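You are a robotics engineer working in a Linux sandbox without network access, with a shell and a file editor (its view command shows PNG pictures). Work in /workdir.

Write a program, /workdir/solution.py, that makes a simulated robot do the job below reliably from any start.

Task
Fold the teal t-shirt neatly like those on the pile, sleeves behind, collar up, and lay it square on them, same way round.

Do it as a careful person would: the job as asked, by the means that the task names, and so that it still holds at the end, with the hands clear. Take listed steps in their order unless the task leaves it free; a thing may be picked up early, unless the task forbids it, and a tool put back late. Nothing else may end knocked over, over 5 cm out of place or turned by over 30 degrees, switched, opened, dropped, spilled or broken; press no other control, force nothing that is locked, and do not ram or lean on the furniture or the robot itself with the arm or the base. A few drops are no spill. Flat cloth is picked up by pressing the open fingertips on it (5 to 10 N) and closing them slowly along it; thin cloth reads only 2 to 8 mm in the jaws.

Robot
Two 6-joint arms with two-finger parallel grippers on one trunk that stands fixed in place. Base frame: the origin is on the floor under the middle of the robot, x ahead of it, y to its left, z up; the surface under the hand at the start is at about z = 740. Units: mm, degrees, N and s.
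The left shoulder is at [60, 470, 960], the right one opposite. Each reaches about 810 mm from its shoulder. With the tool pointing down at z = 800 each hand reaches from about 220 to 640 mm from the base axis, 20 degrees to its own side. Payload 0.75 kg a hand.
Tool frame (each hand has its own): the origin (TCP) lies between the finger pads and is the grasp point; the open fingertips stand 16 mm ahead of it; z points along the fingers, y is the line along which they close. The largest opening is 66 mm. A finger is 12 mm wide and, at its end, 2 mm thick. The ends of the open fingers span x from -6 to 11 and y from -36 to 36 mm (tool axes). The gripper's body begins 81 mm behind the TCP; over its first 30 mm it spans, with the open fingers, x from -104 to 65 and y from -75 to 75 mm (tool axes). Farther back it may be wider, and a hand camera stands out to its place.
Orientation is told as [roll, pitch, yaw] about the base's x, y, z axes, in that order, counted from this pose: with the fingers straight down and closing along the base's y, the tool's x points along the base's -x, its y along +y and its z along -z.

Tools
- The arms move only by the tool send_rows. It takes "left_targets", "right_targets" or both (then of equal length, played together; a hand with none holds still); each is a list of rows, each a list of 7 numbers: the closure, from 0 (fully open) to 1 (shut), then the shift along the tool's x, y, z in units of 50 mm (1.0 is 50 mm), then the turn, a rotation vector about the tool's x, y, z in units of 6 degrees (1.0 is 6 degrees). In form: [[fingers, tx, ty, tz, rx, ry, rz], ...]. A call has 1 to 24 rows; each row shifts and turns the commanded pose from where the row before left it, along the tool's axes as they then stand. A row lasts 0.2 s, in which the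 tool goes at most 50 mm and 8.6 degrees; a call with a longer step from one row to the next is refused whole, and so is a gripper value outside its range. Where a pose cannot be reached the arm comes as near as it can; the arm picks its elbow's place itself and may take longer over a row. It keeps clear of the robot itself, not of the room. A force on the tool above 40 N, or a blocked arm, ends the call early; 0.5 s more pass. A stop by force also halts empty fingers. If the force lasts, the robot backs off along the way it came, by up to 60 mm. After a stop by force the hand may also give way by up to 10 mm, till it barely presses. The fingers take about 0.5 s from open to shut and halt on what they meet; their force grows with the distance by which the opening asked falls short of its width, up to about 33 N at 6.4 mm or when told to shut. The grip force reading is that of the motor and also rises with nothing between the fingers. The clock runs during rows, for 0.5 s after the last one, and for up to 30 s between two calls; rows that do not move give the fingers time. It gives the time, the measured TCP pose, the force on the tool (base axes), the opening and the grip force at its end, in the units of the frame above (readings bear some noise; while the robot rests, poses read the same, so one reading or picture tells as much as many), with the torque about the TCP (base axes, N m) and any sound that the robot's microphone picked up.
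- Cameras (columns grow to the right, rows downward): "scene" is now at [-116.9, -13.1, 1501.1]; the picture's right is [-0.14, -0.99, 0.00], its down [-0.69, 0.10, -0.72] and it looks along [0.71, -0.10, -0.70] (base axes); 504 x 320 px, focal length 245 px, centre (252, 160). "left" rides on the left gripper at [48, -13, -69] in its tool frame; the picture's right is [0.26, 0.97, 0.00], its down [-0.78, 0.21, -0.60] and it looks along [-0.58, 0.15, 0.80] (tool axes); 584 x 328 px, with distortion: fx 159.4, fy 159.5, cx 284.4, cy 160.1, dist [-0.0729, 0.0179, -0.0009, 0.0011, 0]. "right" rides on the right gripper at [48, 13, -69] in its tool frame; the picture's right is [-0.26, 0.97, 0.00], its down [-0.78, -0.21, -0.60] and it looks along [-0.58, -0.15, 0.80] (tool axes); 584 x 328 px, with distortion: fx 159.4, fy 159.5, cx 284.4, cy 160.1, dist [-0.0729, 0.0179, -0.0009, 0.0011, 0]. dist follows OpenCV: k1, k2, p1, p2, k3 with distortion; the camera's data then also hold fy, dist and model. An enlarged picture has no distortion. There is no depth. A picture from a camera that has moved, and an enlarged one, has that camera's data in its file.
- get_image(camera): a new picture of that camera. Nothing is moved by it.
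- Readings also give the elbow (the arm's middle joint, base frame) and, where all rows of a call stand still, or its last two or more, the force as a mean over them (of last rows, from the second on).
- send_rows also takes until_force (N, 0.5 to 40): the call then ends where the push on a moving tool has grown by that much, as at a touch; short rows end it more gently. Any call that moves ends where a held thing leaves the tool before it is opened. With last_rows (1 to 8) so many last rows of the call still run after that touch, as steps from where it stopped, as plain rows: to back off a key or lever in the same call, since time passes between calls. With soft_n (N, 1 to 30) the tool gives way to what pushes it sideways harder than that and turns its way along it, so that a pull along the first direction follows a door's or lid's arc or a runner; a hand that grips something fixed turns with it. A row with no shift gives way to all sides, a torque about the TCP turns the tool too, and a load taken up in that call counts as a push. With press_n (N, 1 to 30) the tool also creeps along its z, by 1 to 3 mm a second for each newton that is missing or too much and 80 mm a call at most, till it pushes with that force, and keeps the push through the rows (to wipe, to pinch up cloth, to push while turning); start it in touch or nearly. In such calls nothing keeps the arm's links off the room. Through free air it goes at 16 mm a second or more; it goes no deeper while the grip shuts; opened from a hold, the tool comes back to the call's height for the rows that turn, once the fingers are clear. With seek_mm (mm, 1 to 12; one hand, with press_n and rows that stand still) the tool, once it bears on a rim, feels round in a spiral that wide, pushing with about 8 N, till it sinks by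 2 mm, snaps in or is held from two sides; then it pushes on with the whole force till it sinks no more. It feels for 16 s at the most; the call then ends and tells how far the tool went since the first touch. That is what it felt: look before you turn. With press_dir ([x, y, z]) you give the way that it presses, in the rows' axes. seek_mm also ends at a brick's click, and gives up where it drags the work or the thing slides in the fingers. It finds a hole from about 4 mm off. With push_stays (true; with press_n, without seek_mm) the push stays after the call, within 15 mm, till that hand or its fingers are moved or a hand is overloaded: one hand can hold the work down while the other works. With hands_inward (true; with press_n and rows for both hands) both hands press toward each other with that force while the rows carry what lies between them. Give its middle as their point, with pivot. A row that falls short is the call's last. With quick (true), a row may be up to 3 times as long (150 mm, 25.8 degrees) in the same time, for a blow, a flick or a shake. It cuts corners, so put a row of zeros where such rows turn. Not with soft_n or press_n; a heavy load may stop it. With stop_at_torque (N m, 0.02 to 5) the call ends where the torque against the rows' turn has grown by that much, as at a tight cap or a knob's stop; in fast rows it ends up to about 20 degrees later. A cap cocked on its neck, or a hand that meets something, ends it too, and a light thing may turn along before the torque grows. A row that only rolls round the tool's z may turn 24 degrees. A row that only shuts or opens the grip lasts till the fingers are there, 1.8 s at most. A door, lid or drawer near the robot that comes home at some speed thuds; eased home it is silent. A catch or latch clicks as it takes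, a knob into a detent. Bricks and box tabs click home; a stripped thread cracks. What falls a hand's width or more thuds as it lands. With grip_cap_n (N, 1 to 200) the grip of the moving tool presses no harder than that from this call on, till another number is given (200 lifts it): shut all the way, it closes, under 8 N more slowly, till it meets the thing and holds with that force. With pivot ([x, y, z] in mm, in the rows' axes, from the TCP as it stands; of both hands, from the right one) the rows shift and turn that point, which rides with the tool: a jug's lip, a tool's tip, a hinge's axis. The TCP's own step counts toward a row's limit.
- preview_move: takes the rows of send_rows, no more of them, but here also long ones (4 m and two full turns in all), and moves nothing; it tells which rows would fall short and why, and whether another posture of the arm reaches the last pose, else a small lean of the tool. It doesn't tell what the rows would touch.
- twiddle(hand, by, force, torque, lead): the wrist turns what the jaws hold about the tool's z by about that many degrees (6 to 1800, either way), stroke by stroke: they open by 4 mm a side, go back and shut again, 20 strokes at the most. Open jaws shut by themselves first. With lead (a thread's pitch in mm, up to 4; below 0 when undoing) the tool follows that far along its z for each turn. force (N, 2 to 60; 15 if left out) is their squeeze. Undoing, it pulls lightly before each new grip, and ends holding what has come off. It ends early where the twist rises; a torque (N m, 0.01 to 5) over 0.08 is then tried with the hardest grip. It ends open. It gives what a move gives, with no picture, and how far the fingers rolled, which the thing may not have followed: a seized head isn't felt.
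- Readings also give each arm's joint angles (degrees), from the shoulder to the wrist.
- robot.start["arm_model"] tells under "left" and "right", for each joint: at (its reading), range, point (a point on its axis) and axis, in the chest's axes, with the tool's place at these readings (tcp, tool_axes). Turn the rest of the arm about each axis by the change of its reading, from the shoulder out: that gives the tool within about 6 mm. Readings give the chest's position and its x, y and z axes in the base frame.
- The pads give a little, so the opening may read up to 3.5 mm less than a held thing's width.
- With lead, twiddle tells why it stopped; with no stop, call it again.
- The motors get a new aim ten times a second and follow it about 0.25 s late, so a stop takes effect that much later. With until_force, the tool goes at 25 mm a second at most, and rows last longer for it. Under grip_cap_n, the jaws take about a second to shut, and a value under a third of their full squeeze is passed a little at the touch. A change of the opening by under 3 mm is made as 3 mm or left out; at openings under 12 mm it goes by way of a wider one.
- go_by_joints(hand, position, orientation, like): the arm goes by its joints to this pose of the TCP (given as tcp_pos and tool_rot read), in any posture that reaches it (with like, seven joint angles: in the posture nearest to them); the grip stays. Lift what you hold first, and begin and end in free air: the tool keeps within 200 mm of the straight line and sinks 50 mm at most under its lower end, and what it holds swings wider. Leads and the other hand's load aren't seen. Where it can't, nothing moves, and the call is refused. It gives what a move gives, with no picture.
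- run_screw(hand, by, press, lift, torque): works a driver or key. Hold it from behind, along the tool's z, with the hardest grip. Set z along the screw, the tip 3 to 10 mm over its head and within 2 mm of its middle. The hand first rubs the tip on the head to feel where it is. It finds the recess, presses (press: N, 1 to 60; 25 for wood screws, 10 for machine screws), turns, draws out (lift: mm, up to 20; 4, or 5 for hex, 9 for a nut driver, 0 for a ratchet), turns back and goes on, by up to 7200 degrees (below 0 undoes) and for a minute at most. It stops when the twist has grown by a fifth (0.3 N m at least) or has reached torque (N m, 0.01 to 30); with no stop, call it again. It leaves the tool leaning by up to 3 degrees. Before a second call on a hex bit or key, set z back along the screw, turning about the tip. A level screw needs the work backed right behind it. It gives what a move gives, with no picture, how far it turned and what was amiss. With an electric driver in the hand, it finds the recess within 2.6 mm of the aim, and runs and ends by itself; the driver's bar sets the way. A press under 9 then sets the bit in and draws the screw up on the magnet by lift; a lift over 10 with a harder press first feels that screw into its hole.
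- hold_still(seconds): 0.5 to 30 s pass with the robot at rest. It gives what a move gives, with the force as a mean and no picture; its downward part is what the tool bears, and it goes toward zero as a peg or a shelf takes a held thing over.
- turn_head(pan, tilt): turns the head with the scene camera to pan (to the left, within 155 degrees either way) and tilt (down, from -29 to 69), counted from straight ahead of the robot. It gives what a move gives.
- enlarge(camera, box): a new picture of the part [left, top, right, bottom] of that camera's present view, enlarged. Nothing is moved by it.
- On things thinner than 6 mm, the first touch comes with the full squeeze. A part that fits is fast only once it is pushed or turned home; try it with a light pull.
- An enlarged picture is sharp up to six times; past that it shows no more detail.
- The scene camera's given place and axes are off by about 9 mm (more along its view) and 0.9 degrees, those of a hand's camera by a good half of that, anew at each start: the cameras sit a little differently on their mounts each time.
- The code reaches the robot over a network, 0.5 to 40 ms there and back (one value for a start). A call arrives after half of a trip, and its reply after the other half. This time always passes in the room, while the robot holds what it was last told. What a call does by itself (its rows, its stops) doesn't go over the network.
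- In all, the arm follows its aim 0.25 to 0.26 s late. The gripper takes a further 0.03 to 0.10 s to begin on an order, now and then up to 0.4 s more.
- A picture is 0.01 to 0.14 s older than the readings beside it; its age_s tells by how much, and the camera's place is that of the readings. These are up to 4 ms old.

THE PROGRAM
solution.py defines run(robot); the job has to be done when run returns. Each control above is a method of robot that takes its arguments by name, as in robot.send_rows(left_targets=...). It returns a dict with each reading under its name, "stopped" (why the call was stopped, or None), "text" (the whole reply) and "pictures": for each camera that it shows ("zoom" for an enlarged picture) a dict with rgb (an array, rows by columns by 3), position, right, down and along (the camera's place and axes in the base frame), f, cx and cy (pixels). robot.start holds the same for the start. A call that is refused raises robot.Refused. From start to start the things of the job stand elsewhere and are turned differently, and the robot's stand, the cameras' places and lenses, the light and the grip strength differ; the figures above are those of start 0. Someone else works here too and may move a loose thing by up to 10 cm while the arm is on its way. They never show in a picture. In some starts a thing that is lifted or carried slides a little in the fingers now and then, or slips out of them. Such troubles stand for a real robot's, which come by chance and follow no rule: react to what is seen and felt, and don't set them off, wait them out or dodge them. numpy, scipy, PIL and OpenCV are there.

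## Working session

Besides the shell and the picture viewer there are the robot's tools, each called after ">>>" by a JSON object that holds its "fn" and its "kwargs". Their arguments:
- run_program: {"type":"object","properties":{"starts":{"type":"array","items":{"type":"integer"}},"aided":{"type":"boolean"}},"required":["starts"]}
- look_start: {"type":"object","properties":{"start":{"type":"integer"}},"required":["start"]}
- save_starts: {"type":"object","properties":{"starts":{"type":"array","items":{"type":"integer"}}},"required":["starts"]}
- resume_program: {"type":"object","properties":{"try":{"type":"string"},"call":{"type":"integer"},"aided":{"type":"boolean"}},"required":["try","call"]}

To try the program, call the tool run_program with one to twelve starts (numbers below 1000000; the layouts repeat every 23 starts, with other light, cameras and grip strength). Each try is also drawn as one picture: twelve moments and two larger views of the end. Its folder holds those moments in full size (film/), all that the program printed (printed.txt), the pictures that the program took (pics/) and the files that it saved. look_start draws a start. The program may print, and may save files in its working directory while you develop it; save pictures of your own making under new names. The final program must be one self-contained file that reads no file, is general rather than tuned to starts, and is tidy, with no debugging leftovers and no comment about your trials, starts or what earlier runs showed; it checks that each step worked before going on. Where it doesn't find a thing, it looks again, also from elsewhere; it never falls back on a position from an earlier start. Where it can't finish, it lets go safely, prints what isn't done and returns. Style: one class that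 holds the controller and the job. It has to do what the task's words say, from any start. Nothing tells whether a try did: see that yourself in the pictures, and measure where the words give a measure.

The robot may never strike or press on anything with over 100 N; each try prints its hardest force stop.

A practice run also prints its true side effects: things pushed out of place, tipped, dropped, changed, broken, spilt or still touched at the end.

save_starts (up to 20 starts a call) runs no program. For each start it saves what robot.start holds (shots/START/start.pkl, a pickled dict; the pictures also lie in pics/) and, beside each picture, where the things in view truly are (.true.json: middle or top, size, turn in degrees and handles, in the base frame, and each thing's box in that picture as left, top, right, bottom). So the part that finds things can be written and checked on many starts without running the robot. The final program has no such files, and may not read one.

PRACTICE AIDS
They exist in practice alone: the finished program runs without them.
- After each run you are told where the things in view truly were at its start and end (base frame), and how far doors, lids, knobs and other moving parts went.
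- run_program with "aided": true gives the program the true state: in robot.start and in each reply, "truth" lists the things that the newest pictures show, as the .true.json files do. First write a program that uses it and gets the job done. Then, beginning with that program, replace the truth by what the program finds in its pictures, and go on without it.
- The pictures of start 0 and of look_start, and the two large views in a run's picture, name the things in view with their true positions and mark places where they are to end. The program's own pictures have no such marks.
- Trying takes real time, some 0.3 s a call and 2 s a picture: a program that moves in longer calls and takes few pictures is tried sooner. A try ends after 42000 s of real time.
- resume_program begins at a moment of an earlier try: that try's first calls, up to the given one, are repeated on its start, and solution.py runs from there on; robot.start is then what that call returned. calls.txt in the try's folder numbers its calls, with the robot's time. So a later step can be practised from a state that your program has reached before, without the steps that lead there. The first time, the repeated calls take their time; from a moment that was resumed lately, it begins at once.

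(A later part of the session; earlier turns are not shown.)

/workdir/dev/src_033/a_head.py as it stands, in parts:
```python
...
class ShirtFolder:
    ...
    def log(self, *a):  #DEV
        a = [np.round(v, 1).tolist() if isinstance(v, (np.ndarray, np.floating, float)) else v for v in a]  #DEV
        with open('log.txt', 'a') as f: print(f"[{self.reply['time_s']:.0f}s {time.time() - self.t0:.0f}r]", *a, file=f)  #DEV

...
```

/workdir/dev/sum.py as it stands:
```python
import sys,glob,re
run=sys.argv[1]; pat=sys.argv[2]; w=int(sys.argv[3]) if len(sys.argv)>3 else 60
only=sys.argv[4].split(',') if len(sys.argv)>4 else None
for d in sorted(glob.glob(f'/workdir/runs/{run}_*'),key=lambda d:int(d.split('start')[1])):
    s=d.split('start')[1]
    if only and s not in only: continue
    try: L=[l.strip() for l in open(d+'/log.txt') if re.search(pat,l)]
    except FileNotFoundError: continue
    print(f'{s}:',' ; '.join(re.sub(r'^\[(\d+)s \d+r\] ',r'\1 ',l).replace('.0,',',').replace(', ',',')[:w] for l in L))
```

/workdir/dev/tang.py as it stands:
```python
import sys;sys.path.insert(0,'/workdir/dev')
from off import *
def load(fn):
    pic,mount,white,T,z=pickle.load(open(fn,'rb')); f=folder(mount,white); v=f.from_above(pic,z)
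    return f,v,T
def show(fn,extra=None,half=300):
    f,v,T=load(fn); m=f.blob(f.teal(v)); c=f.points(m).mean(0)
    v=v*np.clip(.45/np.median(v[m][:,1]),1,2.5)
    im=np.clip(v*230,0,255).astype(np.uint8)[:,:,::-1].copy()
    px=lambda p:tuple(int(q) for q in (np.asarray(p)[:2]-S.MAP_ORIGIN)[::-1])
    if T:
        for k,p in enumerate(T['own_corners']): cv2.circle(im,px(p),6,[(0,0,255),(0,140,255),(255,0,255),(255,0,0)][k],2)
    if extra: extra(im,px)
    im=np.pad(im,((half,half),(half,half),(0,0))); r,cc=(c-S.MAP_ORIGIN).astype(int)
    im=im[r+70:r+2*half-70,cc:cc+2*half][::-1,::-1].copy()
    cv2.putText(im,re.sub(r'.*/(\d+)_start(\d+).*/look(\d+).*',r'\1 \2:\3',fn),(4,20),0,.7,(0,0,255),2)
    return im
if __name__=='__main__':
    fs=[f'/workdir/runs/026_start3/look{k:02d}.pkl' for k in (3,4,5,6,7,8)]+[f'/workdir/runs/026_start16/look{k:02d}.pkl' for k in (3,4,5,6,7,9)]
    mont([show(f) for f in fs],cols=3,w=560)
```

View /workdir/pics/a.png

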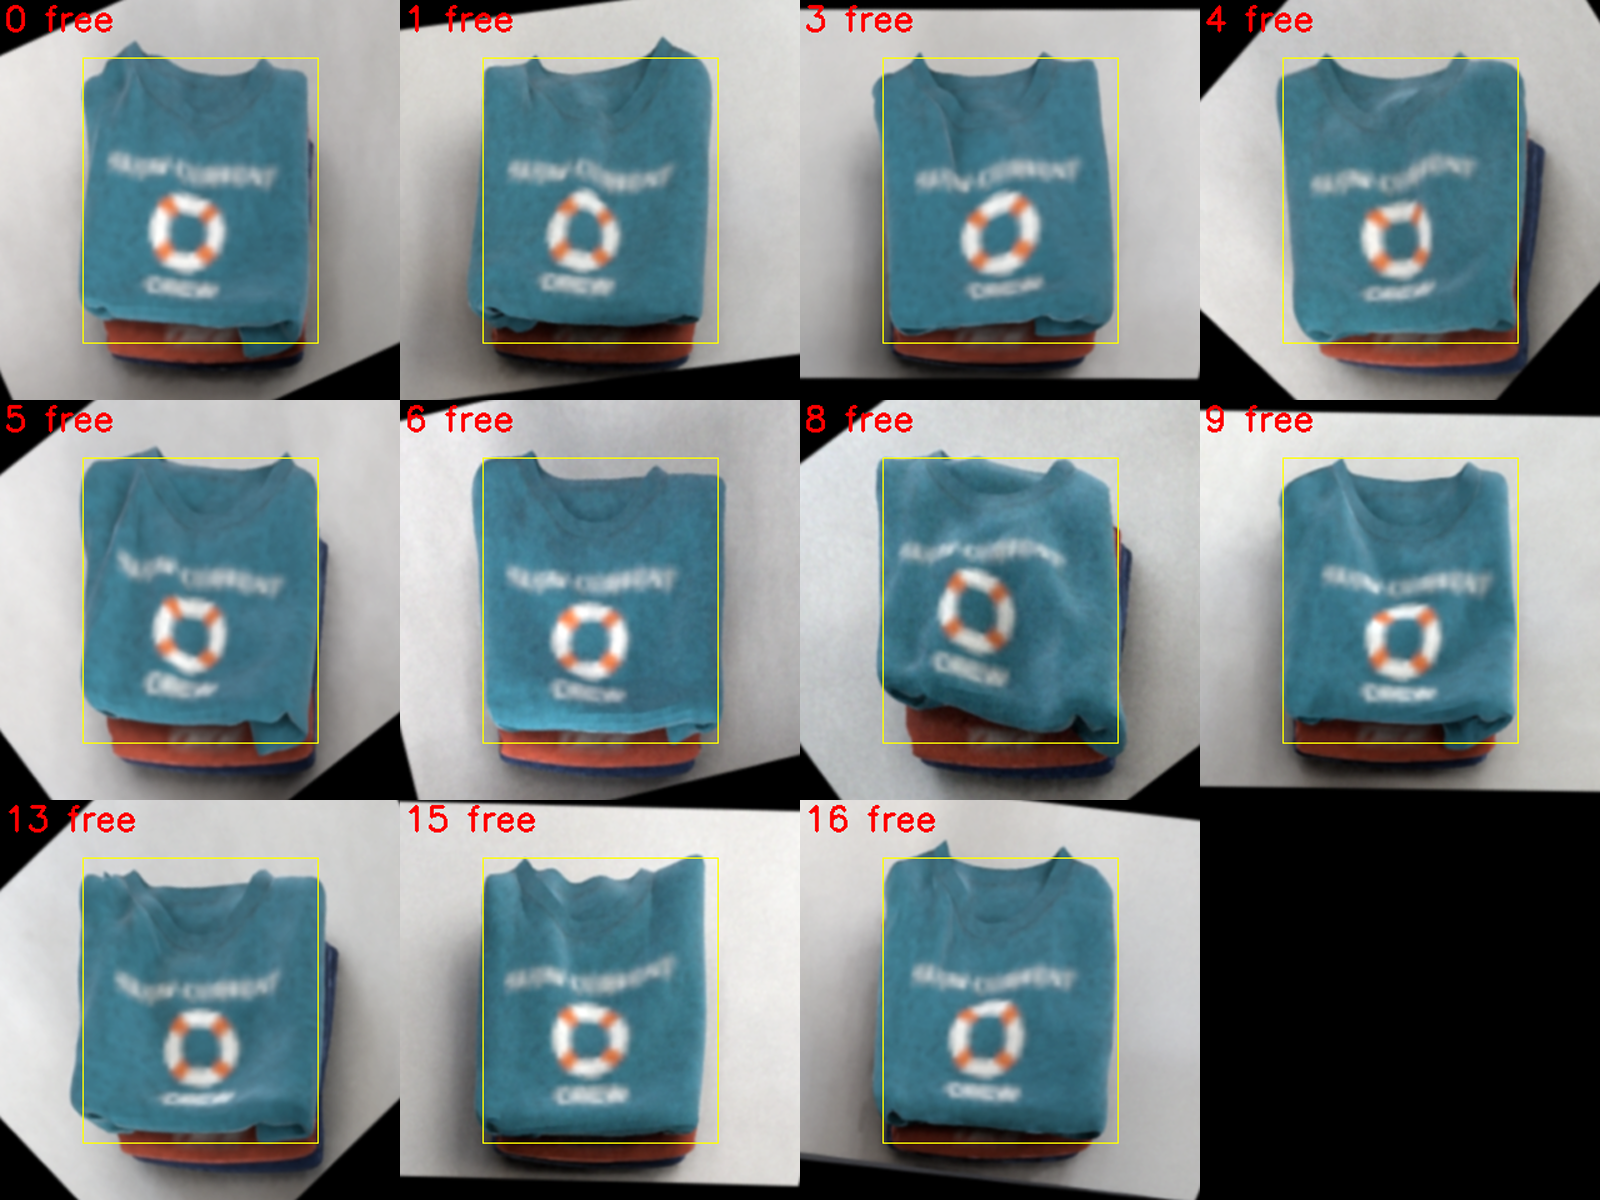

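```bash
cd /workdir && cat dev/looks.py dev/decide.py; grep -v "near\|pressed\|eased" runs/033_start10/log.txt | cut -c1-260 | sed -n 1,70p; python dev/looks.py 033 10,9 380
```

```text
import sys;sys.path.insert(0,'/workdir/dev')
from off import *
def one(fn,x=(200,740),y=(-200,380),gain=230,auto=0):
    pic,mount,white,T,z=pickle.load(open(fn,'rb')); f=folder(mount,white); v=f.from_above(pic,z)
    m=f.blob(f.teal(v)); c=f.points(m).mean(0)
    if auto: x=(c[0]-auto,c[0]+auto); y=(c[1]-auto,c[1]+auto)
    elif c[1]<-60 or c[1]>230: y=(c[1]-290,c[1]+290)
    v=v*np.clip(.42/np.median(v[m][:,1]),1,2)
    return draw(v,x,y,text=re.sub(r'.*start(\d+)/look(\d+).*',r'\1:\2',fn),gain=gain)
if __name__=='__main__':
    run=sys.argv[1]; w=int(sys.argv[3]); sel=sys.argv[4] if len(sys.argv)>4 else ':'
    starts=sys.argv[2].split(',') if sys.argv[2]!='all' else sorted((d.split('start')[1] for d in glob.glob(f'/workdir/runs/{run}_*')),key=int)
    auto=int(sys.argv[6]) if len(sys.argv)>6 else 0
    rows=[[one(fn,auto=auto) for fn in eval(f"sorted(glob.glob('/workdir/runs/{run}_start{s}/look*.pkl'))[{sel}]")] for s in starts]
    if len(sys.argv)>5: mont([i for r in rows for i in r],cols=int(sys.argv[5]),w=w)
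    else:
        n=max(map(len,rows)); mont([im for r in rows for im in r+[r[0]*0]*(n-len(r))],cols=n,w=w)
import sys;sys.path.insert(0,'/workdir/dev')
from neat import *
import tang,time
def shirt_of(fn):
    pic,mount,white,T,z=pickle.load(open(fn,'rb')); f=folder(mount,white)
    f.photograph=lambda *a,**k:pic; f.overview=pic; f.turn_head=lambda *a,**k:None
    cwd=os.getcwd(); os.chdir('/tmp'); sh=f.look(z); os.chdir(cwd); return f,sh,T,z
def looks(run,starts=None):
  for d in sorted(glob.glob(f'/workdir/runs/{run}_*'),key=lambda d:int(re.search(r'start(\d+)',d)[1])):
    s=int(re.search(r'start(\d+)',d)[1])
    if starts and s not in starts: continue
    ends=[];pile=None
    for l in open(d+'/log.txt'):
        m=re.search(r'\] pile (\[.*?\]) (\S+)',l)
        if m: pile=(np.array(ast.literal_eval(m[1])),float(m[2]))
        if '] carried' in l: ends=[np.array(ast.literal_eval(m)[:2],float) for m in re.findall(r'[lr] (\[[-\d, ]+\]) err',l)]
        m=re.search(r'\] look (\d+)',l)
        if m: yield s,f'{d}/look{int(m[1]):02d}.pkl',pile,ends; ends=[]
if __name__=='__main__':
  ims=[]; last=None
  for s,fn,pile,ends in looks(sys.argv[1],[int(v) for v in sys.argv[2].split(',')] if len(sys.argv)>2 else None):
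    f,sh,T,z=shirt_of(fn); f.pile=pile; f.ends=ends
    if z>770: continue
    t=time.time(); halved,flat=f.fit(sh,S.CREASE),f.fit(sh,S.HEM); poses=f.side_grasp(sh,halved); kind='S'
    if not poses: poses=f.crease_grasp(sh,flat); kind='X'
    if not poses:
        for pair,kind in f.pairs(sh,flat):
            poses=f.grasp(sh,pair,kind)
            if poses: break
        else: kind='pull'
    if s!=last: print(f'\n{s}:',end=' '); last=s
    print(kind+('' if time.time()-t<3 else f'({time.time()-t:.0f}s)'),end=', ')
    if len(sys.argv)>2:
        def extra(im,px):
            for h,(p,a) in (poses or {}).items(): cv2.line(im,px(p[:2]-23*a[:2,1]),px(p[:2]+23*a[:2,1]),(0,255,0) if h=='left' else (0,255,255),4)
        im=tang.show(fn,extra); cv2.putText(im,kind,(4,50),0,.9,(0,0,255),2); ims.append(im)
  if ims: mont(ims,cols=6,w=280)
[6s 7r] table 263.0 900.0 -518.0 601.0 [158.0, 157.0, 152.0]
[11s 14r] mount [0.6, -0.4, -0.7, 0.2, 2.2, 13.1] res [2.2, 0.0, 1.0, -0.5, -1.3, -0.2, 0.1, -0.6, -1.6, 2.1]
[16s 20r] pile [534.7, -297.2] -11.3 [218.7, 175.1] None None
[16s 21r] look 1 area 34070 print 134 {'centre': [557.0, 186.0, 768.0], 'corners': [[577.0, 283.0, 778.0], [480.0, 277.0, 753.0], [524.0, 79.0, 751.0], [664.0, 119.0, 747.0]], 'top_z': 813.0, 'own_corners': [[498.0, 214.0, 742.0], [511.0, 123.0, 742.0], [537.0
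[16s 21r] fit [590.0, 147.1, 120.4, -35.8] mean 18.200000762939453 [19, 5, 0, -1, -13, -26, -5, 3, 5, 15, 32] [38, 16, 1, -12, -8, -2, 0, -8, 2, 22, 47] [81, 76]
[16s 21r] fit [530.5, 245.2, 121.7, -152.3] mean 66.30000305175781 [108, 99, 90, 88, 74, 67, 69, 81, 84, 95, 108] [39, 17, 2, -11, -8, -1, 3, -5, 3, 23, 47] [149, 127, 104, 83, 68, 64, 58, 146, 121, 98, 78, 61, 53, 53]
[16s 23r] pile [534.4, -297.5] -10.8 [218.5, 174.9] None None
[16s 23r] pinch [647.0, 140.0, -45.0, 27.0]
[25s 118r] pinched | l [647, 136, 754] err [0, -7, 2] F [3, -3, 10] w 5.7 g 25 | r [299, -637, 1028] err [-1, 3, -6] F [-1, 1, 0] w 0.0 g 26
[35s 313r] look 2 area 33678 print 1 {'centre': [481.0, 153.0, 764.0], 'corners': [[519.0, 283.0, 743.0], [403.0, 215.0, 763.0], [399.0, 60.0, 752.0], [560.0, 59.0, 742.0]], 'top_z': 814.0, 'own_corners': [[454.0, 215.0, 742.0], [411.0, 129.0, 742.0], [420.0, 
[35s 313r] fit [550.5, 140.0, 170.0, -17.7] mean 16.600000381469727 [0, 10, 0, -18, -13, -17, -16, 0, 2, 0, 3] [42, 18, -4, -5, -4, -3, -3, -3, 1, 19, 45] [87, 87]
[35s 313r] fit [512.9, 167.4, 67.3, -93.5] mean 64.19999694824219 [75, 61, 56, 51, 37, 23, 18, 24, 32, 31, 43] [55, 28, 2, 2, -5, -23, -26, 1, 7, 16, 38] [164, 139, 121, 104, 94, 75, 58, 199, 173, 148, 122, 99, 84, 76]
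[35s 314r] pile [534.3, -297.4] -11.1 [218.3, 174.9] None None
[35s 314r] shake tips {'left': array([487.5460387, 274.3457801]), 'right': array([480.61674964,  65.75956548])} 0
[35s 314r] pinch [488.0, 261.0, -93.4, 3.0] [477.0, 75.0, 64.1, 33.0]
[44s 400r] pinched | l [491, 260, 744] err [2, 0, 3] F [1, -1, 7] w 2.8 g 33 | r [476, 74, 745] err [0, -6, 2] F [4, 5, 5] w 2.2 g 33
[48s 512r] carried | l [380, 152, 1173] err [0, -2, -8] F [-3, 3, -4] w 2.8 g 33 | r [382, -38, 1171] err [2, -4, -10] F [4, 4, 3] w 2.2 g 33
[54s 608r] STOP stopped in row 10 (left hand): the force on the tool changed by as much as was asked; the commanded pose now l []
[54s 608r] carried | l [379, 262, 1170] err [0, 0, 0] F [-2, 0, -3] w 2.8 g 33 | r [376, -147, 1175] err [0, 0, 0] F [2, 4, 2] w 2.2 g 33
[54s 608r] taut 204.4
[55s 629r] STOP stopped in row 2 (left hand): the force on the tool changed by as much as was asked; the commanded pose now li []
[55s 629r] carried | l [378, 264, 1167] err [0, 0, 0] F [-2, 0, -3] w 2.8 g 33 | r [371, -149, 1168] err [0, 0, 0] F [-1, 0, -2] w 2.2 g 33
[55s 629r] taut 206.7
[57s 653r] carried | l [199, 262, 1083] err [-1, -1, -13] F [1, -4, 2] w 2.8 g 33 | r [196, -141, 1080] err [-4, 3, -17] F [2, 5, 2] w 2.2 g 32
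[60s 712r] carried | l [604, 261, 748] err [-4, -3, -15] F [-5, 1, 0] w 2.8 g 33 | r [596, -142, 755] err [-12, 2, -12] F [-4, -2, 1] w 2.2 g 33
[67s 771r] look 3 area 98277 print 888 {'centre': [516.0, 64.0, 747.0], 'corners': [[622.0, 278.0, 751.0], [340.0, 234.0, 742.0], [339.0, -87.0, 751.0], [600.0, -157.0, 753.0]], 'top_z': 773.0, 'own_corners': [[340.0, 234.0, 742.0], [339.0, -87.0, 751.0], [565
[67s 771r] fit [495.0, 71.8, -0.0, -163.3] mean 3.0 [0, 0, 0, 2, 15, 21, 0, 4, 0, 0, 0] [2, 1, -2, -2, -2, -3, -2, -1, 1, 3, 6] [-2, -3]
[67s 771r] fit [492.8, 109.5, 83.8, -201.6] mean 14.800000190734863 [2, -22, -44, -21, -3, 2, 6, 17, 12, 4, -6] [-7, -35, -21, 4, 8, 5, 3, -2, -5, -8, 0] [75, 49, 26, 17, 11, 7, 4, 25, 17, 15, 12, 10, 13, 14]
[67s 772r] pile [534.4, -297.1] -11.3 [217.9, 175.3] None None
[67s 772r] shake hem {'left': array([341., 233.]), 'right': array([338., -78.])} 2
[67s 772r] pinch [355.0, 217.0, -0.6, 0.0] [352.0, -67.0, -0.6, 0.0]
[75s 822r] pinched | l [355, 214, 744] err [-2, -2, 2] F [0, 0, 7] w 3.2 g 33 | r [351, -63, 738] err [-2, 0, 3] F [-1, -1, 7] w 2.9 g 33
[79s 886r] carried | l [379, 200, 1177] err [-1, -3, -5] F [-4, 0, -4] w 3.2 g 33 | r [377, -74, 1167] err [-3, 10, -14] F [3, 7, 3] w 2.9 g 33
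[80s 908r] carried | l [376, 203, 1173] err [-4, -13, -4] F [1, -6, 1] w 3.2 g 33 | r [373, -83, 1171] err [-7, 13, -15] F [2, 8, 2] w 2.9 g 33
[80s 908r] taut 156.0
[83s 949r] carried | l [695, 199, 1159] err [-5, -14, -20] F [-3, -1, 0] w 3.1 g 33 | r [692, -79, 1169] err [-8, 14, -11] F [-3, 0, 0] w 2.9 g 34
[88s 1019r] carried | l [298, 206, 761] err [-5, -7, -9] F [2, -8, -2] w 3.2 g 32 | r [296, -87, 759] err [-7, 6, -2] F [2, 9, -2] w 2.8 g 33
[95s 1063r] look 4 area 126215 print 5138 {'centre': [497.0, 64.0, 745.0], 'corners': [[292.0, 242.0, 751.0], [265.0, -10.0, 753.0], [613.0, -146.0, 756.0], [652.0, 225.0, 755.0]], 'top_z': 773.0, 'own_corners': [[292.0, 242.0, 751.0], [268.0, -10.0, 743.0], [
[95s 1063r] fit [549.6, 55.9, -5.9, -267.4] mean 4.300000190734863 [0, 0, 0, 1, 0, 0, 0, 0, 0, 0, 0] [37, 12, -6, 0, 5, 9, 9, 2, -4, -6, -7] [0, 5]
[95s 1064r] fit [555.5, 89.2, -0.0, -266.2] mean 10.0 [-10, -4, 10, 14, -2, -10, -4, 9, 8, 5, 2] [22, -1, -18, -10, -1, 3, 8, 0, 1, 0, 3] [21, 1, 0, 5, 11, 17, 22, 46, 30, 18, 6, -4, -12, -19]
[95s 1065r] pile [534.4, -297.5] -10.8 [218.5, 174.9] None None
[95s 1065r] shake tips {'left': array([688.94005462,  79.79115024]), 'right': array([303., -93.])} 2
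[95s 1065r] pinch [653.0, 102.0, -30.2, 36.0] [336.0, -28.0, 22.3, 0.0]
[102s 1124r] pinched | l [653, 96, 753] err [-3, -7, 1] F [2, -2, 7] w 3.6 g 9 | r [333, -23, 737] err [-1, 1, 3] F [-1, -2, 10] w 2.4 g 33
[108s 1211r] carried | l [384, 235, 1172] err [4, -2, -11] F [4, -3, 3] w 3.4 g 8 | r [382, -112, 1167] err [2, 5, -15] F [3, 5, 4] w 2.2 g 33
[110s 1253r] STOP stopped in row 4 (right hand): the force on the tool changed by as much as was asked; the commanded pose now l []
[110s 1253r] carried | l [375, 257, 1169] err [0, 0, 0] F [-4, 0, -3] w 3.4 g 8 | r [373, -135, 1169] err [0, 0, 0] F [-2, 0, -3] w 2.2 g 33
[110s 1253r] taut 196.1
[112s 1270r] STOP stopped in row 1 (right hand): the force on the tool changed by as much as was asked; the commanded pose now l []
[112s 1270r] carried | l [375, 254, 1169] err [0, 0, 0] F [-3, -1, -3] w 3.4 g 8 | r [372, -133, 1164] err [0, 0, 0] F [-3, -1, -3] w 2.2 g 32
[112s 1270r] taut 193.4
[113s 1290r] carried | l [200, 246, 1110] err [0, -4, -13] F [2, -3, 1] w 3.4 g 8 | r [197, -128, 1108] err [-3, 2, -19] F [2, 4, 2] w 2.2 g 33
[116s 1347r] carried | l [632, 251, 752] err [-2, 1, -11] F [2, -2, 2] w 3.4 g 8 | r [620, -122, 750] err [-14, 8, -19] F [-4, -2, 2] w 2.2 g 32
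[128s 1473r] look 5 area 88768 print 905 {'centre': [547.0, 90.0, 746.0], 'corners': [[451.0, 308.0, 746.0], [357.0, -11.0, 755.0], [606.0, -173.0, 744.0], [632.0, 301.0, 747.0]], 'top_z': 763.0, 'own_corners': [[357.0, -11.0, 755.0], [598.0, -178.0, 745.0], [
[128s 1473r] fit [553.4, 38.1, -177.1, -90.6] mean 9.300000190734863 [10, 5, 1, -6, -18, -31, -42, -26, -4, 2, 16] [1, 27, 14, -1, 0, 1, -1, 2, 2, 0, -2] [-10, -4]
[128s 1473r] fit [546.7, 174.0, 78.3, -268.5] mean 20.299999237060547 [47, 28, 7, -4, -5, -3, 4, 7, 4, -4, -1] [-15, -40, -40, -28, -17, -6, 6, 16, 25, 35, 44] [61, 34, 9, 15, 25, 36, 47, 8, -1, 4, 14, 22, 29, 37]
[128s 1474r] pile [534.4, -297.5] -10.8 [218.5, 174.9] None None
[128s 1474r] shake tips {'right': array([366.37380355,  -3.08442679]), 'left': array([634.25838198, 250.37080901])} 2
[128s 1474r] pinch [380.0, -1.0, 45.8, 0.0] [623.0, 249.0, 38.3, 12.0]
[136s 1538r] pinched | l [628, 245, 745] err [0, -2, 2] F [3, -2, 7] w 8.5 g 4 | r [381, 0, 738] err [3, -4, 2] F [0, 0, 5] w 4.1 g 17
[141s 1634r] carried | l [383, 235, 1170] err [3, -4, -12] F [0, 0, -1] w 4.1 g 25 | r [383, -114, 1167] err [3, 4, -15] F [0, 1, -2] w 3.4 g 33
[142s 1655r] STOP stopped in row 2 (right hand): the force on the tool changed by as much as was asked; the commanded pose now l []
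[142s 1655r] carried | l [382, 243, 1173] err [0, 0, 0] F [-2, 3, -3] w 4.1 g 25 | r [382, -124, 1172] err [0, 0, 0] F [-2, -3, -3] w 3.4 g 33
[142s 1655r] taut 183.5
[144s 1669r] STOP stopped in row 2 (right hand): the force on the tool changed by as much as was asked; the commanded pose now l []
[144s 1669r] carried | l [381, 245, 1168] err [0, 0, 0] F [-3, 2, -4] w 4.1 g 25 | r [380, -128, 1167] err [0, 0, 0] F [-3, -2, -4] w 3.4 g 33
[144s 1669r] taut 186.7
[145s 1683r] carried | l [202, 242, 1123] err [2, -2, -13] F [1, -2, 0] w 4.1 g 25 | r [202, -117, 1120] err [2, 7, -18] F [3, 3, 1] w 3.4 g 33
[149s 1731r] carried | l [651, 242, 754] err [3, -2, -9] F [-2, 0, 3] w 4.1 g 25 | r [643, -120, 752] err [-4, 4, -16] F [-6, -3, 2] w 3.4 g 33
[156s 1777r] look 6 area 99499 print 0 {'centre': [552.0, 108.0, 745.0], 'corners': [[645.0, 275.0, 751.0], [372.0, 253.0, 748.0], [396.0, -83.0, 746.0], [663.0, -132.0, 751.0]], 'top_z': 776.0, 'own_corners': [[639.0, -145.0, 747.0], [396.0, -83.0, 746.0], [3
```

View /workdir/pics/a.png

```text
read_image /workdir/pics/a.png failed: ret.returncode=1, ret.stderr=b'convert: the picture is 4180x708 pixels; each side may be at most 4096\n'
```

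```bash
cd /workdir && python dev/looks.py 033 10,9 380 :5
```

```text
(no output)
```

View /workdir/pics/a.png

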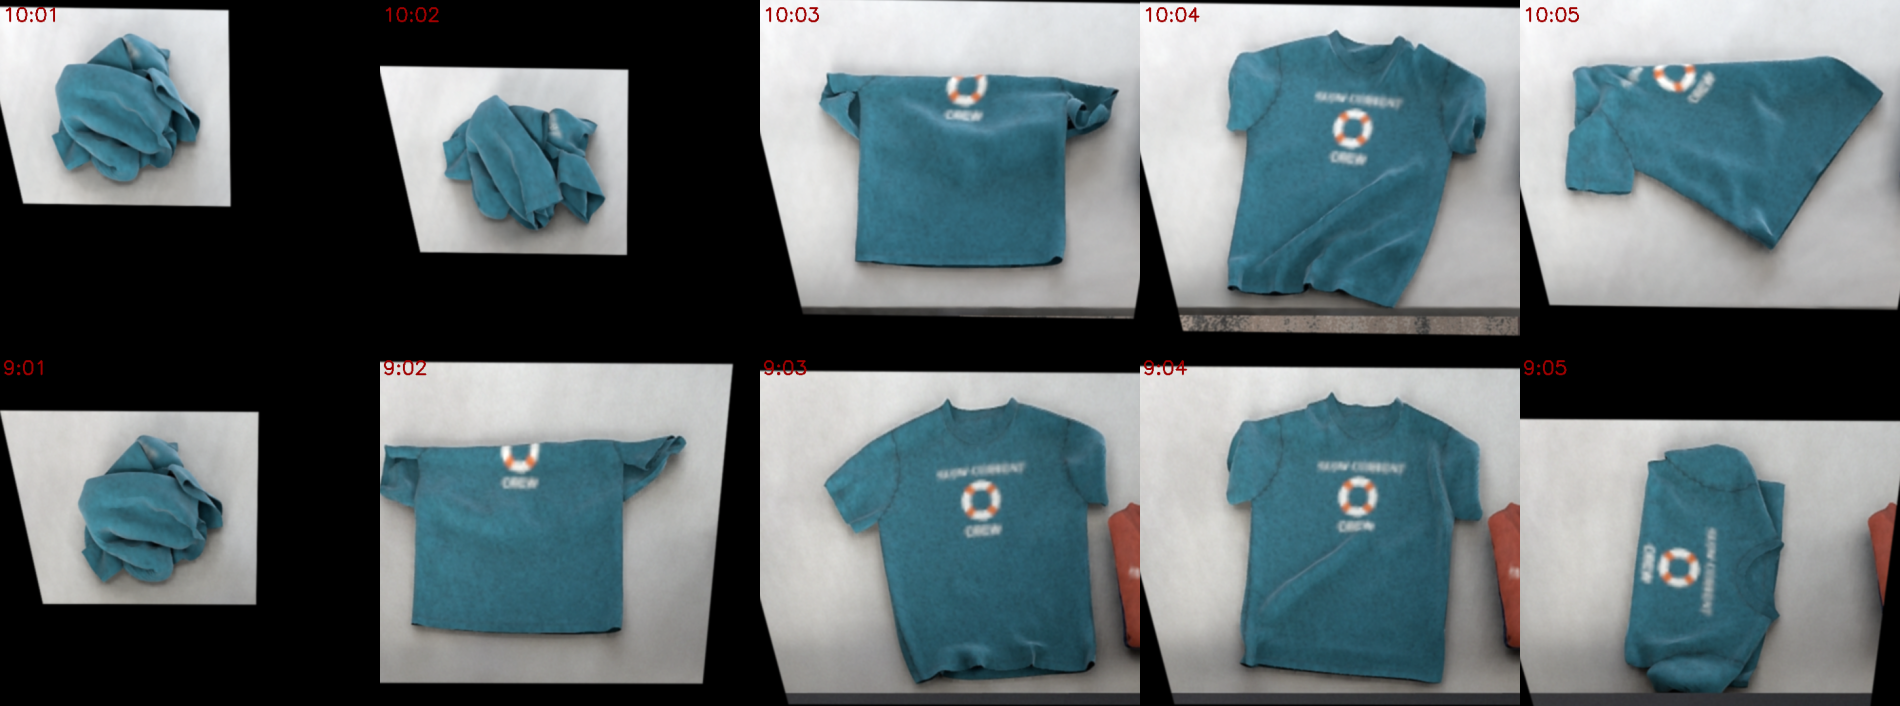

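```bash
cd /workdir && cat > dev/rel.py <<'E'
import sys,re,glob,ast,numpy as np
for run in sys.argv[1:]:
  for d in sorted(glob.glob(f'/workdir/runs/{run}_start*'),key=lambda d:int(d.split('start')[1])):
    L=open(d+'/log.txt').read().split('\n'); kind=None
    for i,l in enumerate(L):
        if '] shake' in l: kind=l.split()[3]
        if '] carried' in l: last=l
        if '] taut' in l: taut=l.split()[-1]
        if '] look' in l and kind=='hem':
            T=ast.literal_eval(l[l.index('{'):]); c=np.array(T['own_corners'])
            g=[np.array(ast.literal_eval(m)) for m in re.findall(r'(\[[-\d, ]+\])',last[last.index('|'):])]
            print(d[-11:],'taut',taut,'hands',g[0],g[3],'err',g[1][1],g[4][1],'F',g[2][1],g[5][1],'hem',c[0],c[1],'w',np.linalg.norm(c[0]-c[1]).round(),'dy',c[0][1]-g[0][1],c[1][1]-g[3][1]); kind=None
E
python dev/rel.py 033 031
```

```text
/033_start0 taut 156.0 hands [263 205 768] [259 -90 761] err -8 3 F -6 9 hem [225. 205. 742.] [ 239. -105.  753.] w 311.0 dy 0.0 -15.0
/033_start1 taut 156.0 hands [264 206 764] [260 -94 760] err -7 -1 F -4 7 hem [252. 227. 742.] [237. -71. 747.] w 298.0 dy 21.0 23.0
/033_start3 taut 156.0 hands [263 207 767] [263 -91 759] err -6 2 F -5 6 hem [252. 206. 742.] [ 251. -100.  742.] w 306.0 dy -1.0 -9.0
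/033_start4 taut 156.0 hands [273 209 761] [272 -93 761] err -4 0 F -7 8 hem [245. 187. 745.] [ 259. -106.  751.] w 293.0 dy -22.0 -13.0
/033_start5 taut 156.0 hands [264 214 762] [262 -89 763] err 1 4 F -4 5 hem [257. 232. 742.] [234. -68. 750.] w 301.0 dy 18.0 21.0
/033_start6 taut 156.0 hands [263 204 765] [259 -88 764] err -9 5 F -5 7 hem [233. 202. 742.] [ 245. -106.  752.] w 308.0 dy -2.0 -18.0
/033_start8 taut 141.1 hands [267 197 763] [264 -76 754] err -1 2 F -1 3 hem [250. 210. 742.] [249. -94. 752.] w 304.0 dy 13.0 -18.0
/033_start9 taut 156.0 hands [268 209 764] [266 -92 758] err -4 1 F -6 9 hem [236. 133. 750.] [ 257. -128.  757.] w 262.0 dy -76.0 -36.0
/033_start9 taut 137.1 hands [275 194 757] [270 -76 757] err 0 -2 F -2 5 hem [257. 217. 758.] [235. -68. 742.] w 286.0 dy 23.0 8.0
033_start10 taut 156.0 hands [298 206 761] [296 -87 759] err -7 6 F -8 9 hem [292. 242. 751.] [268. -10. 743.] w 253.0 dy 36.0 77.0
033_start10 taut 156.0 hands [300 212 758] [301 -94 758] err -1 -1 F -4 6 hem [ 595. -133.  742.] [714. 156. 745.] w 313.0 dy -345.0 250.0
033_start13 taut 139.6 hands [286 197 751] [276 -77 752] err 0 -1 F -1 4 hem [264. 208. 744.] [259. -93. 753.] w 301.0 dy 11.0 -16.0
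033_start15 taut 138.7 hands [272 194 759] [266 -74 754] err -1 2 F -2 3 hem [258. 214. 751.] [246. -86. 751.] w 300.0 dy 20.0 -12.0
033_start16 taut 156.0 hands [263 209 767] [261 -92 762] err -4 1 F -5 7 hem [234. 183. 751.] [ 252. -100.  757.] w 284.0 dy -26.0 -8.0
/031_start0 taut 142.5 hands [268 197 759] [264 -79 755] err -2 0 F -1 4 hem [251. 214. 742.] [251. -93. 751.] w 307.0 dy 17.0 -14.0
/031_start1 taut 156.0 hands [263 205 768] [260 -92 762] err -8 1 F -6 7 hem [232. 199. 752.] [ 249. -106.  745.] w 306.0 dy -6.0 -14.0
/031_start3 taut 100.3 hands [616 152 750] [615 -27 755] err -6 10 F 3 -4 hem [353. 233. 742.] [325. -67. 745.] w 301.0 dy 81.0 -40.0
/031_start3 taut 140.9 hands [274 197 761] [267 -73 757] err -1 5 F -2 4 hem [241. 200. 742.] [243. -87. 745.] w 287.0 dy 3.0 -14.0
/031_start4 taut 141.3 hands [276 199 757] [272 -79 755] err 1 -1 F -3 5 hem [263. 228. 748.] [252. -84. 744.] w 312.0 dy 29.0 -5.0
/031_start5 taut 156.0 hands [264 214 760] [261 -91 761] err 1 2 F -4 5 hem [247. 209. 742.] [241. -80. 754.] w 289.0 dy -5.0 11.0
/031_start6 taut 156.0 hands [262 205 770] [260 -88 761] err -8 5 F -5 6 hem [246. 229. 742.] [233. -72. 742.] w 301.0 dy 24.0 16.0
/031_start8 taut 156.0 hands [264 207 772] [260 -91 765] err -6 2 F -5 5 hem [255. 233. 742.] [236. -39. 753.] w 273.0 dy 26.0 52.0
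/031_start8 taut 132.2 hands [266 187 762] [260 -67 753] err -2 3 F 0 2 hem [243. 212. 745.] [243. -87. 755.] w 299.0 dy 25.0 -20.0
/031_start9 taut 156.0 hands [269 209 764] [267 -93 765] err -4 0 F -7 8 hem [239. 148. 750.] [ 270. -120.  759.] w 270.0 dy -61.0 -27.0
/031_start9 taut 139.3 hands [275 195 758] [269 -78 756] err -2 -2 F -3 4 hem [249. 184. 750.] [ 260. -110.  753.] w 294.0 dy -11.0 -32.0
031_start10 taut 143.1 hands [310 200 753] [313 -76 746] err -1 4 F -2 4 hem [291. 219. 742.] [303. -94. 750.] w 313.0 dy 19.0 -18.0
031_start13 taut 139.0 hands [286 194 760] [279 -76 753] err -2 0 F 0 4 hem [266. 211. 742.] [263. -89. 749.] w 300.0 dy 17.0 -13.0
031_start15 taut 141.2 hands [274 196 759] [267 -77 753] err -2 2 F -1 3 hem [257. 211. 742.] [252. -94. 743.] w 305.0 dy 15.0 -17.0
031_start16 taut 156.0 hands [263 207 768] [259 -90 757] err -6 3 F -6 8 hem [245. 225. 742.] [229. -68. 747.] w 293.0 dy 18.0 22.0
```

```bash
cd /workdir && python dev/sum.py 033 'taut|fit' 60 | cut -c1-900 | sed 's/mean.\{0,40\};/;/g' | head -20; grep -h "taut" runs/03[13]_start*/log.txt | wc -l; cat dev/build.sh; cat dev/sdat.py; cat dev/off.py
```

```text
0: 16 fit [494.5,188.7,-139.5,-35.5] ; 16 fit [421.9,189.1,-219.6,-132.0] ; 49 fit [476.1,95.8,-1.7,-163.9] ; 49 fit [478.3,132.1,82.1,-202.0] ; 79 fit [519,57.8,2.3,-286.4] ; 79 fit [523.7,57,1.8,-291.1] ; 92 taut 152.8 ; 108 fit [406,133.9,-99.7,-78.3] ; 108 fit [481.6,111.3,0.3,-260.9] ; 126 fit [405.9,133.7,-99.7,-78.5] ; 126 fit [476,123.3,0.7,-249.2] mean 32.70000076293945 [23,2,
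1: 16 fit [474.5,44,-140.8,-34.8] ; 16 fit [376.5,43.3,138.4,-151.2] ; 48 fit [472.9,150.7,-3.1,-164.0] ; 48 fit [477.2,189.1,80.9,-204.7] ; 79 fit [373.1,64.3,-181.1,-281.2] ; 79 fit [531.1,59.4,-0.5,-292.8] ; 90 taut 138.6 ; 107 fit [382.9,116.5,-102.9,-86.0] ; 107 fit [448.8,107.9,6,-224.0] ; 122 fit [383,116.7,-102.8,-85.8] ; 122 fit [451.5,95.4,-8.5,-232.8] mean 34.0 [18,21,4,2,-11,-7
3: 16 fit [360.9,60.2,-118.4,-29.1] ; 16 fit [365.8,-1.5,16.9,-82.8] ; 37 taut 231.7 ; 49 fit [468.7,144,-2.7,-166.9] ; 49 fit [469.1,182.5,82.2,-204.3] ; 77 fit [527,53.7,0.1,-284.4] ; 77 fit [532.5,51.9,-0.8,-290.1] ; 90 taut 153.2 ; 106 fit [409.3,127.4,-100.9,-85.4] ; 106 fit [352.2,141.5,161.9,-221.2] ; 123 fit [409.4,127.4,-100.9,-85.4] ; 123 fit [468.7,127.8,-0.3,-250.2] mean 32.79999923706055 [23
4: 16 fit [385.2,72.9,-150.5,121.1] ; 16 fit [135,43.4,-173.7,-135.1] ; 36 taut 229.4 ; 48 fit [472.6,95.9,-1.1,-160.8] ; 48 fit [475.5,136.7,82.3,-207.6] ; 76 fit [530.9,47.4,1.9,-281.1] ; 76 fit [537.1,42.8,0.2,-287.4] ; 89 taut 153.5 ; 105 fit [409.5,130.2,-101.7,-83.1] ; 105 fit [349.7,139.1,162.8,-220.1] ; 121 fit [402.3,132.2,-100.2,-82.5] ; 121 fit [350.4,133.7,-198.8,-217.8] mean 34.0 [45,24,6,8,-4,
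5: 17 fit [441.9,86,-129.7,-39.4] ; 17 fit [395.9,95,123.9,-140.6] ; 37 taut 231.6 ; 50 fit [473.7,94.4,-1.4,-167.6] ; 50 fit [469.2,138.7,84.2,-206.7] ; 79 fit [369.3,59.3,175.1,-282.8] ; 79 fit [532.8,49.8,-5.4,-296.6] ; 92 taut 151.3 ; 109 fit [395.6,131.7,-100.5,-83.1] ; 109 fit [339.1,129.2,169.6,-220.6] ; 130 fit [395.8,131.7,-100.5,-83.1] ; 130 fit [460,124.1,1.2,-239.4] mean 32.0 [18,-3,1,1,-6,1,13,
6: 16 fit [381.6,114.9,-162.7,-30.2] ; 16 fit [159.3,131.9,-182.4,-100.4] ; 49 fit [473.4,90.8,-0.9,-165.4] ; 49 fit [477.3,132.5,80.7,-209.3] ; 78 fit [520.8,51.3,1.7,-287.0] ; 78 fit [527.4,51.1,0.6,-293.4] ; 90 taut 152.9 ; 106 fit [399.7,132.2,-100.9,-84.7] ; 106 fit [476.3,114.5,-3.2,-260.3] ; 126 fit [400,132.4,-101,-84.3] ; 126 fit [474.8,131.2,1.6,-259.9] mean 33.20000076293945 [13,
8: 16 fit [455.3,103.5,145,-47.4] ; 16 fit [369.8,156.7,140.4,-141.7] ; 49 fit [470.4,76,-4,-162.1] ; 49 fit [478,117.5,79,-208.3] ; 62 taut 141.1 ; 77 fit [532.1,58.4,-0,-290.5] ; 77 fit [536.5,59.8,0.1,-294.8] ; 90 taut 153.9 ; 107 fit [398.7,126.7,-99.2,-85.9] ; 107 fit [341.7,132.1,163.9,-231.2] ; 125 fit [398.5,126.6,-99.3,-86.0] ; 125 fit [463.1,116.4,-1.3,-242.8] mean 31.700000762939453 [2
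9: 16 fit [522.8,109.1,128.9,-32.3] ; 16 fit [462.2,173,136.3,-122.1] ; 36 taut 237.9 ; 48 fit [472.6,163.9,-1.2,-160.0] ; 48 fit [475.3,205,84.1,-202.8] ; 61 taut 156.0 ; 76 fit [497.1,16.7,-80.4,-183.5] ; 76 fit [530.7,39.1,4.3,-288.5] ; 90 taut 137.1 ; 105 fit [531.1,52.2,-4.7,-283.9] ; 105 fit [535.8,46.7,-5.4,-289.0] ; 118 taut 149.7 ; 133 fit [409.7,118.7,-97.3,-83.8] ; 133 fit [345.1,110.5,-189.2,-227.8] ; 151 fit [410.3,118.3,-97.5,-84.2] ; 151 fit [349.2,119.6,168.7,-231.9] mean 32.20000076293945 [4
10: 16 fit [590,147.1,120.4,-35.8] ; 16 fit [530.5,245.2,121.7,-152.3] ; 35 fit [550.5,140,170,-17.7] ; 35 fit [512.9,167.4,67.3,-93.5] ; 54 taut 204.4 ; 55 taut 206.7 ; 67 fit [495,71.8,-0,-163.3] ; 67 fit [492.8,109.5,83.8,-201.6] ; 95 fit [549.6,55.9,-5.9,-267.4] ; 95 fit [555.5,89.2,-0,-266.2] ; 110 taut 196.1 ; 112 taut 193.4 ; 128 fit [553.4,38.1,-177.1,-90.6] ; 128 fit [546.7,174,78.3,-268.5] ; 142 taut 183.5 ; 144 taut 186.7 ; 156 fit [543.4,45.3,176.6,-116.4] ; 156 fit [558.1,160.3,82,-259.9] ; 170 taut 248.2 ; 182 fit
13: 16 fit [494.9,76.3,-168.6,-41.3] ; 16 fit [396.5,113.4,123.2,-149.9] ; 48 fit [470.7,83.1,-2.7,-154.6] ; 48 fit [479.9,123.5,81.3,-205.8] ; 76 fit [542.7,53.6,-0.1,-280.2] ; 76 fit [549.1,53,-1.6,-286.4] ; 88 taut 148.4 ; 104 fit [406.4,127.4,-102.4,-84.7] ; 104 fit [477,137.8,2.5,-229.0] ; 134 fit [406.4,127.5,-102.3,-84.5] ; 134 fit [479.8,108.6,-4.1,-236.9] mean 33.400001525878906 [5
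15: 16 fit [385,194.4,-133.7,-26.0] ; 16 fit [335.8,202.5,52.1,-104.5] ; 32 taut 100.7 ; 45 fit [457.6,77.5,-92.2,-123.4] ; 45 fit [422,111.2,168.8,-162.1] ; 58 taut 138.7 ; 73 fit [372.9,50.2,-177.1,-284.1] ; 73 fit [538.8,44.6,-4.7,-294.9] ; 86 taut 150.1 ; 102 fit [398.4,121.8,-99.9,-92.4] ; 102 fit [344.8,137.8,-192.9,-223.4] ; 119 fit [403,121.8,-100.1,-91.6] ; 119 fit [470.1,111.7,0.1,-246.3] mean 33.400001525878906 [38
16: 16 fit [390.9,-3.9,56.3,-27.9] ; 16 fit [381.5,88.8,139,-151.0] ; 36 taut 235.2 ; 48 fit [471,113.6,-1,-161.9] ; 48 fit [477.3,148.9,81.2,-202.3] ; 77 fit [484.9,83.1,82.1,-203.0] ; 77 fit [528.3,54,2,-288.9] ; 91 taut 153.9 ; 108 fit [395.2,132.3,-100.6,-85.5] ; 108 fit [462.3,123,-0.2,-239.4] ; 127 fit [396.2,132.7,-100.9,-85.0] ; 127 fit [469.3,128.2,-0.3,-250.8] mean 33.099998474121094 [2
92
cd /workdir; cat dev/src/[a-r]_*.py > solution.py; python3 -m py_compile solution.py && wc -l solution.py
import sys;sys.path.insert(0,'/workdir/dev')
from decide import *
import looks as LK
def events(run):
  for d in sorted(glob.glob(f'/workdir/runs/{run}_*'),key=lambda d:int(re.search(r'start(\d+)',d)[1])):
    L=open(d+'/log.txt').read().split('\n'); k=0
    for i,l in enumerate(L):
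        if '] hanging' not in l: continue
        a=[j for j in range(i) if '] look' in L[j]][-1]; b=[j for j in range(i,len(L)) if '] look' in L[j]][0]
        t=float(re.match(r'\[(\d+)s',l)[1]); C=[float(c.split()[1]) for c in open(d+'/calls.txt') if 'enlarge' in c]; Z=sorted(glob.glob(d+'/pics/*zoom.png'))
        z=[j for j in range(len(C)) if abs(C[j]-t)<1.6]
        yield types.SimpleNamespace(tag=d.split('start')[1]+'abcd'[k],d=d,L=L[a:b+3],before=f"{d}/look{int(L[a].split()[3]):02d}.pkl",after=f"{d}/look{int(L[b].split()[3]):02d}.pkl",hang=Z[z[0]] if z and z[0]<len(Z) else None,variant=[l for l in L if 'variant' in l][0][-1] if any('variant' in l for l in L) else '')
        k+=1
def state(l): return [(np.array(ast.literal_eval(m[0])),np.array(ast.literal_eval(m[1])),np.array(ast.literal_eval(m[2])),float(m[3])) for m in re.findall(r'[lr] (\[[-\d, ]+\]) err (\[[-\d, ]+\]) F (\[[-\d, ]+\]) w (\S+)',l)]
if __name__=='__main__':
  for e in events(sys.argv[1]):
    i=[k for k,l in enumerate(e.L) if '] hanging' in l][0]; half=float(e.L[i].split()[3]); C=[state(l) for l in e.L if '] carried' in l]; n=len([l for l in e.L[:i] if '] carried' in l])
    sp=lambda c:round(np.linalg.norm((c[0][0]-c[1][0])[:2])-2*half)
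    E=state([l for l in e.L if '] eased' in l][0]); P=state([l for l in e.L if '] pressed' in l][-1])
    pile=re.search(r'pile (\[.*?\] \S+)',e.L[i+1])[1]
    pin=[l for l in e.L if '] pinch ' in l][0].split('pinch')[1].replace('.0,',',')
    print(e.tag,'v'+e.variant,round(half),'gap',sp(P),sp(E),[sp(c) for c in C[:n]],[sp(c) for c in C[n:]],'w',E[0][3],E[1][3],'>',C[-1][0][3],C[-1][1][3],'dz',[int(c[0][0][2]-c[1][0][2]) for c in C[n:]],pile)
"""offline access to the solution's class"""
import sys,pickle,glob,os,re,types,numpy as np,cv2
sys.path.insert(0,'/workdir/dev')
from mont import mont
def load_mod():
    src=''.join(open(f).read() for f in sorted(glob.glob('/workdir/dev/src/[a-r]_*.py')))
    m=types.ModuleType('sol'); exec(compile(src,'sol','exec'),m.__dict__); return m
S=load_mod()
def folder(mount=None,white=None):
    class R: start=pickle.load(open('/workdir/shots/0/start.pkl','rb'))
    f=S.ShirtFolder(R); f.log=lambda *a:None; f.sketch=lambda *a,**k:None
    if mount is not None: f.mount=mount; f.white=white
    return f
def draw(view,x,y,points=(),lines=(),mask=None,text='',gain=300):
    im=np.clip(view*gain,0,255).astype(np.uint8)[:,:,::-1].copy()
    px=lambda p: tuple(int(v) for v in (np.asarray(p)[:2]-S.MAP_ORIGIN)[::-1])
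    if mask is not None: cv2.drawContours(im,cv2.findContours(mask.astype(np.uint8),cv2.RETR_EXTERNAL,cv2.CHAIN_APPROX_NONE)[0],-1,(255,0,255),1)
    for l in lines: cv2.polylines(im,[np.array([px(p) for p in l])],True,(0,255,255),2)
    for p in points: cv2.circle(im,px(p),5,p[2] if len(p)>2 and isinstance(p[2],tuple) else (0,0,255),-1) if not isinstance(p,tuple) or len(p)<3 else cv2.circle(im,px(p[:2]),5,p[2],-1)
    o=S.MAP_ORIGIN.astype(int); im=cv2.copyMakeBorder(im,200,200,200,200,0)
    im=im[int(x[0])-o[0]+200:int(x[1])-o[0]+200,int(y[0])-o[1]+200:int(y[1])-o[1]+200][::-1,::-1].copy()
    for i,t in enumerate(text.split('\n')): cv2.putText(im,t,(4,int(im.shape[1]/18*(i+1))),0,im.shape[1]/600,(0,0,160),2)
    return im
```

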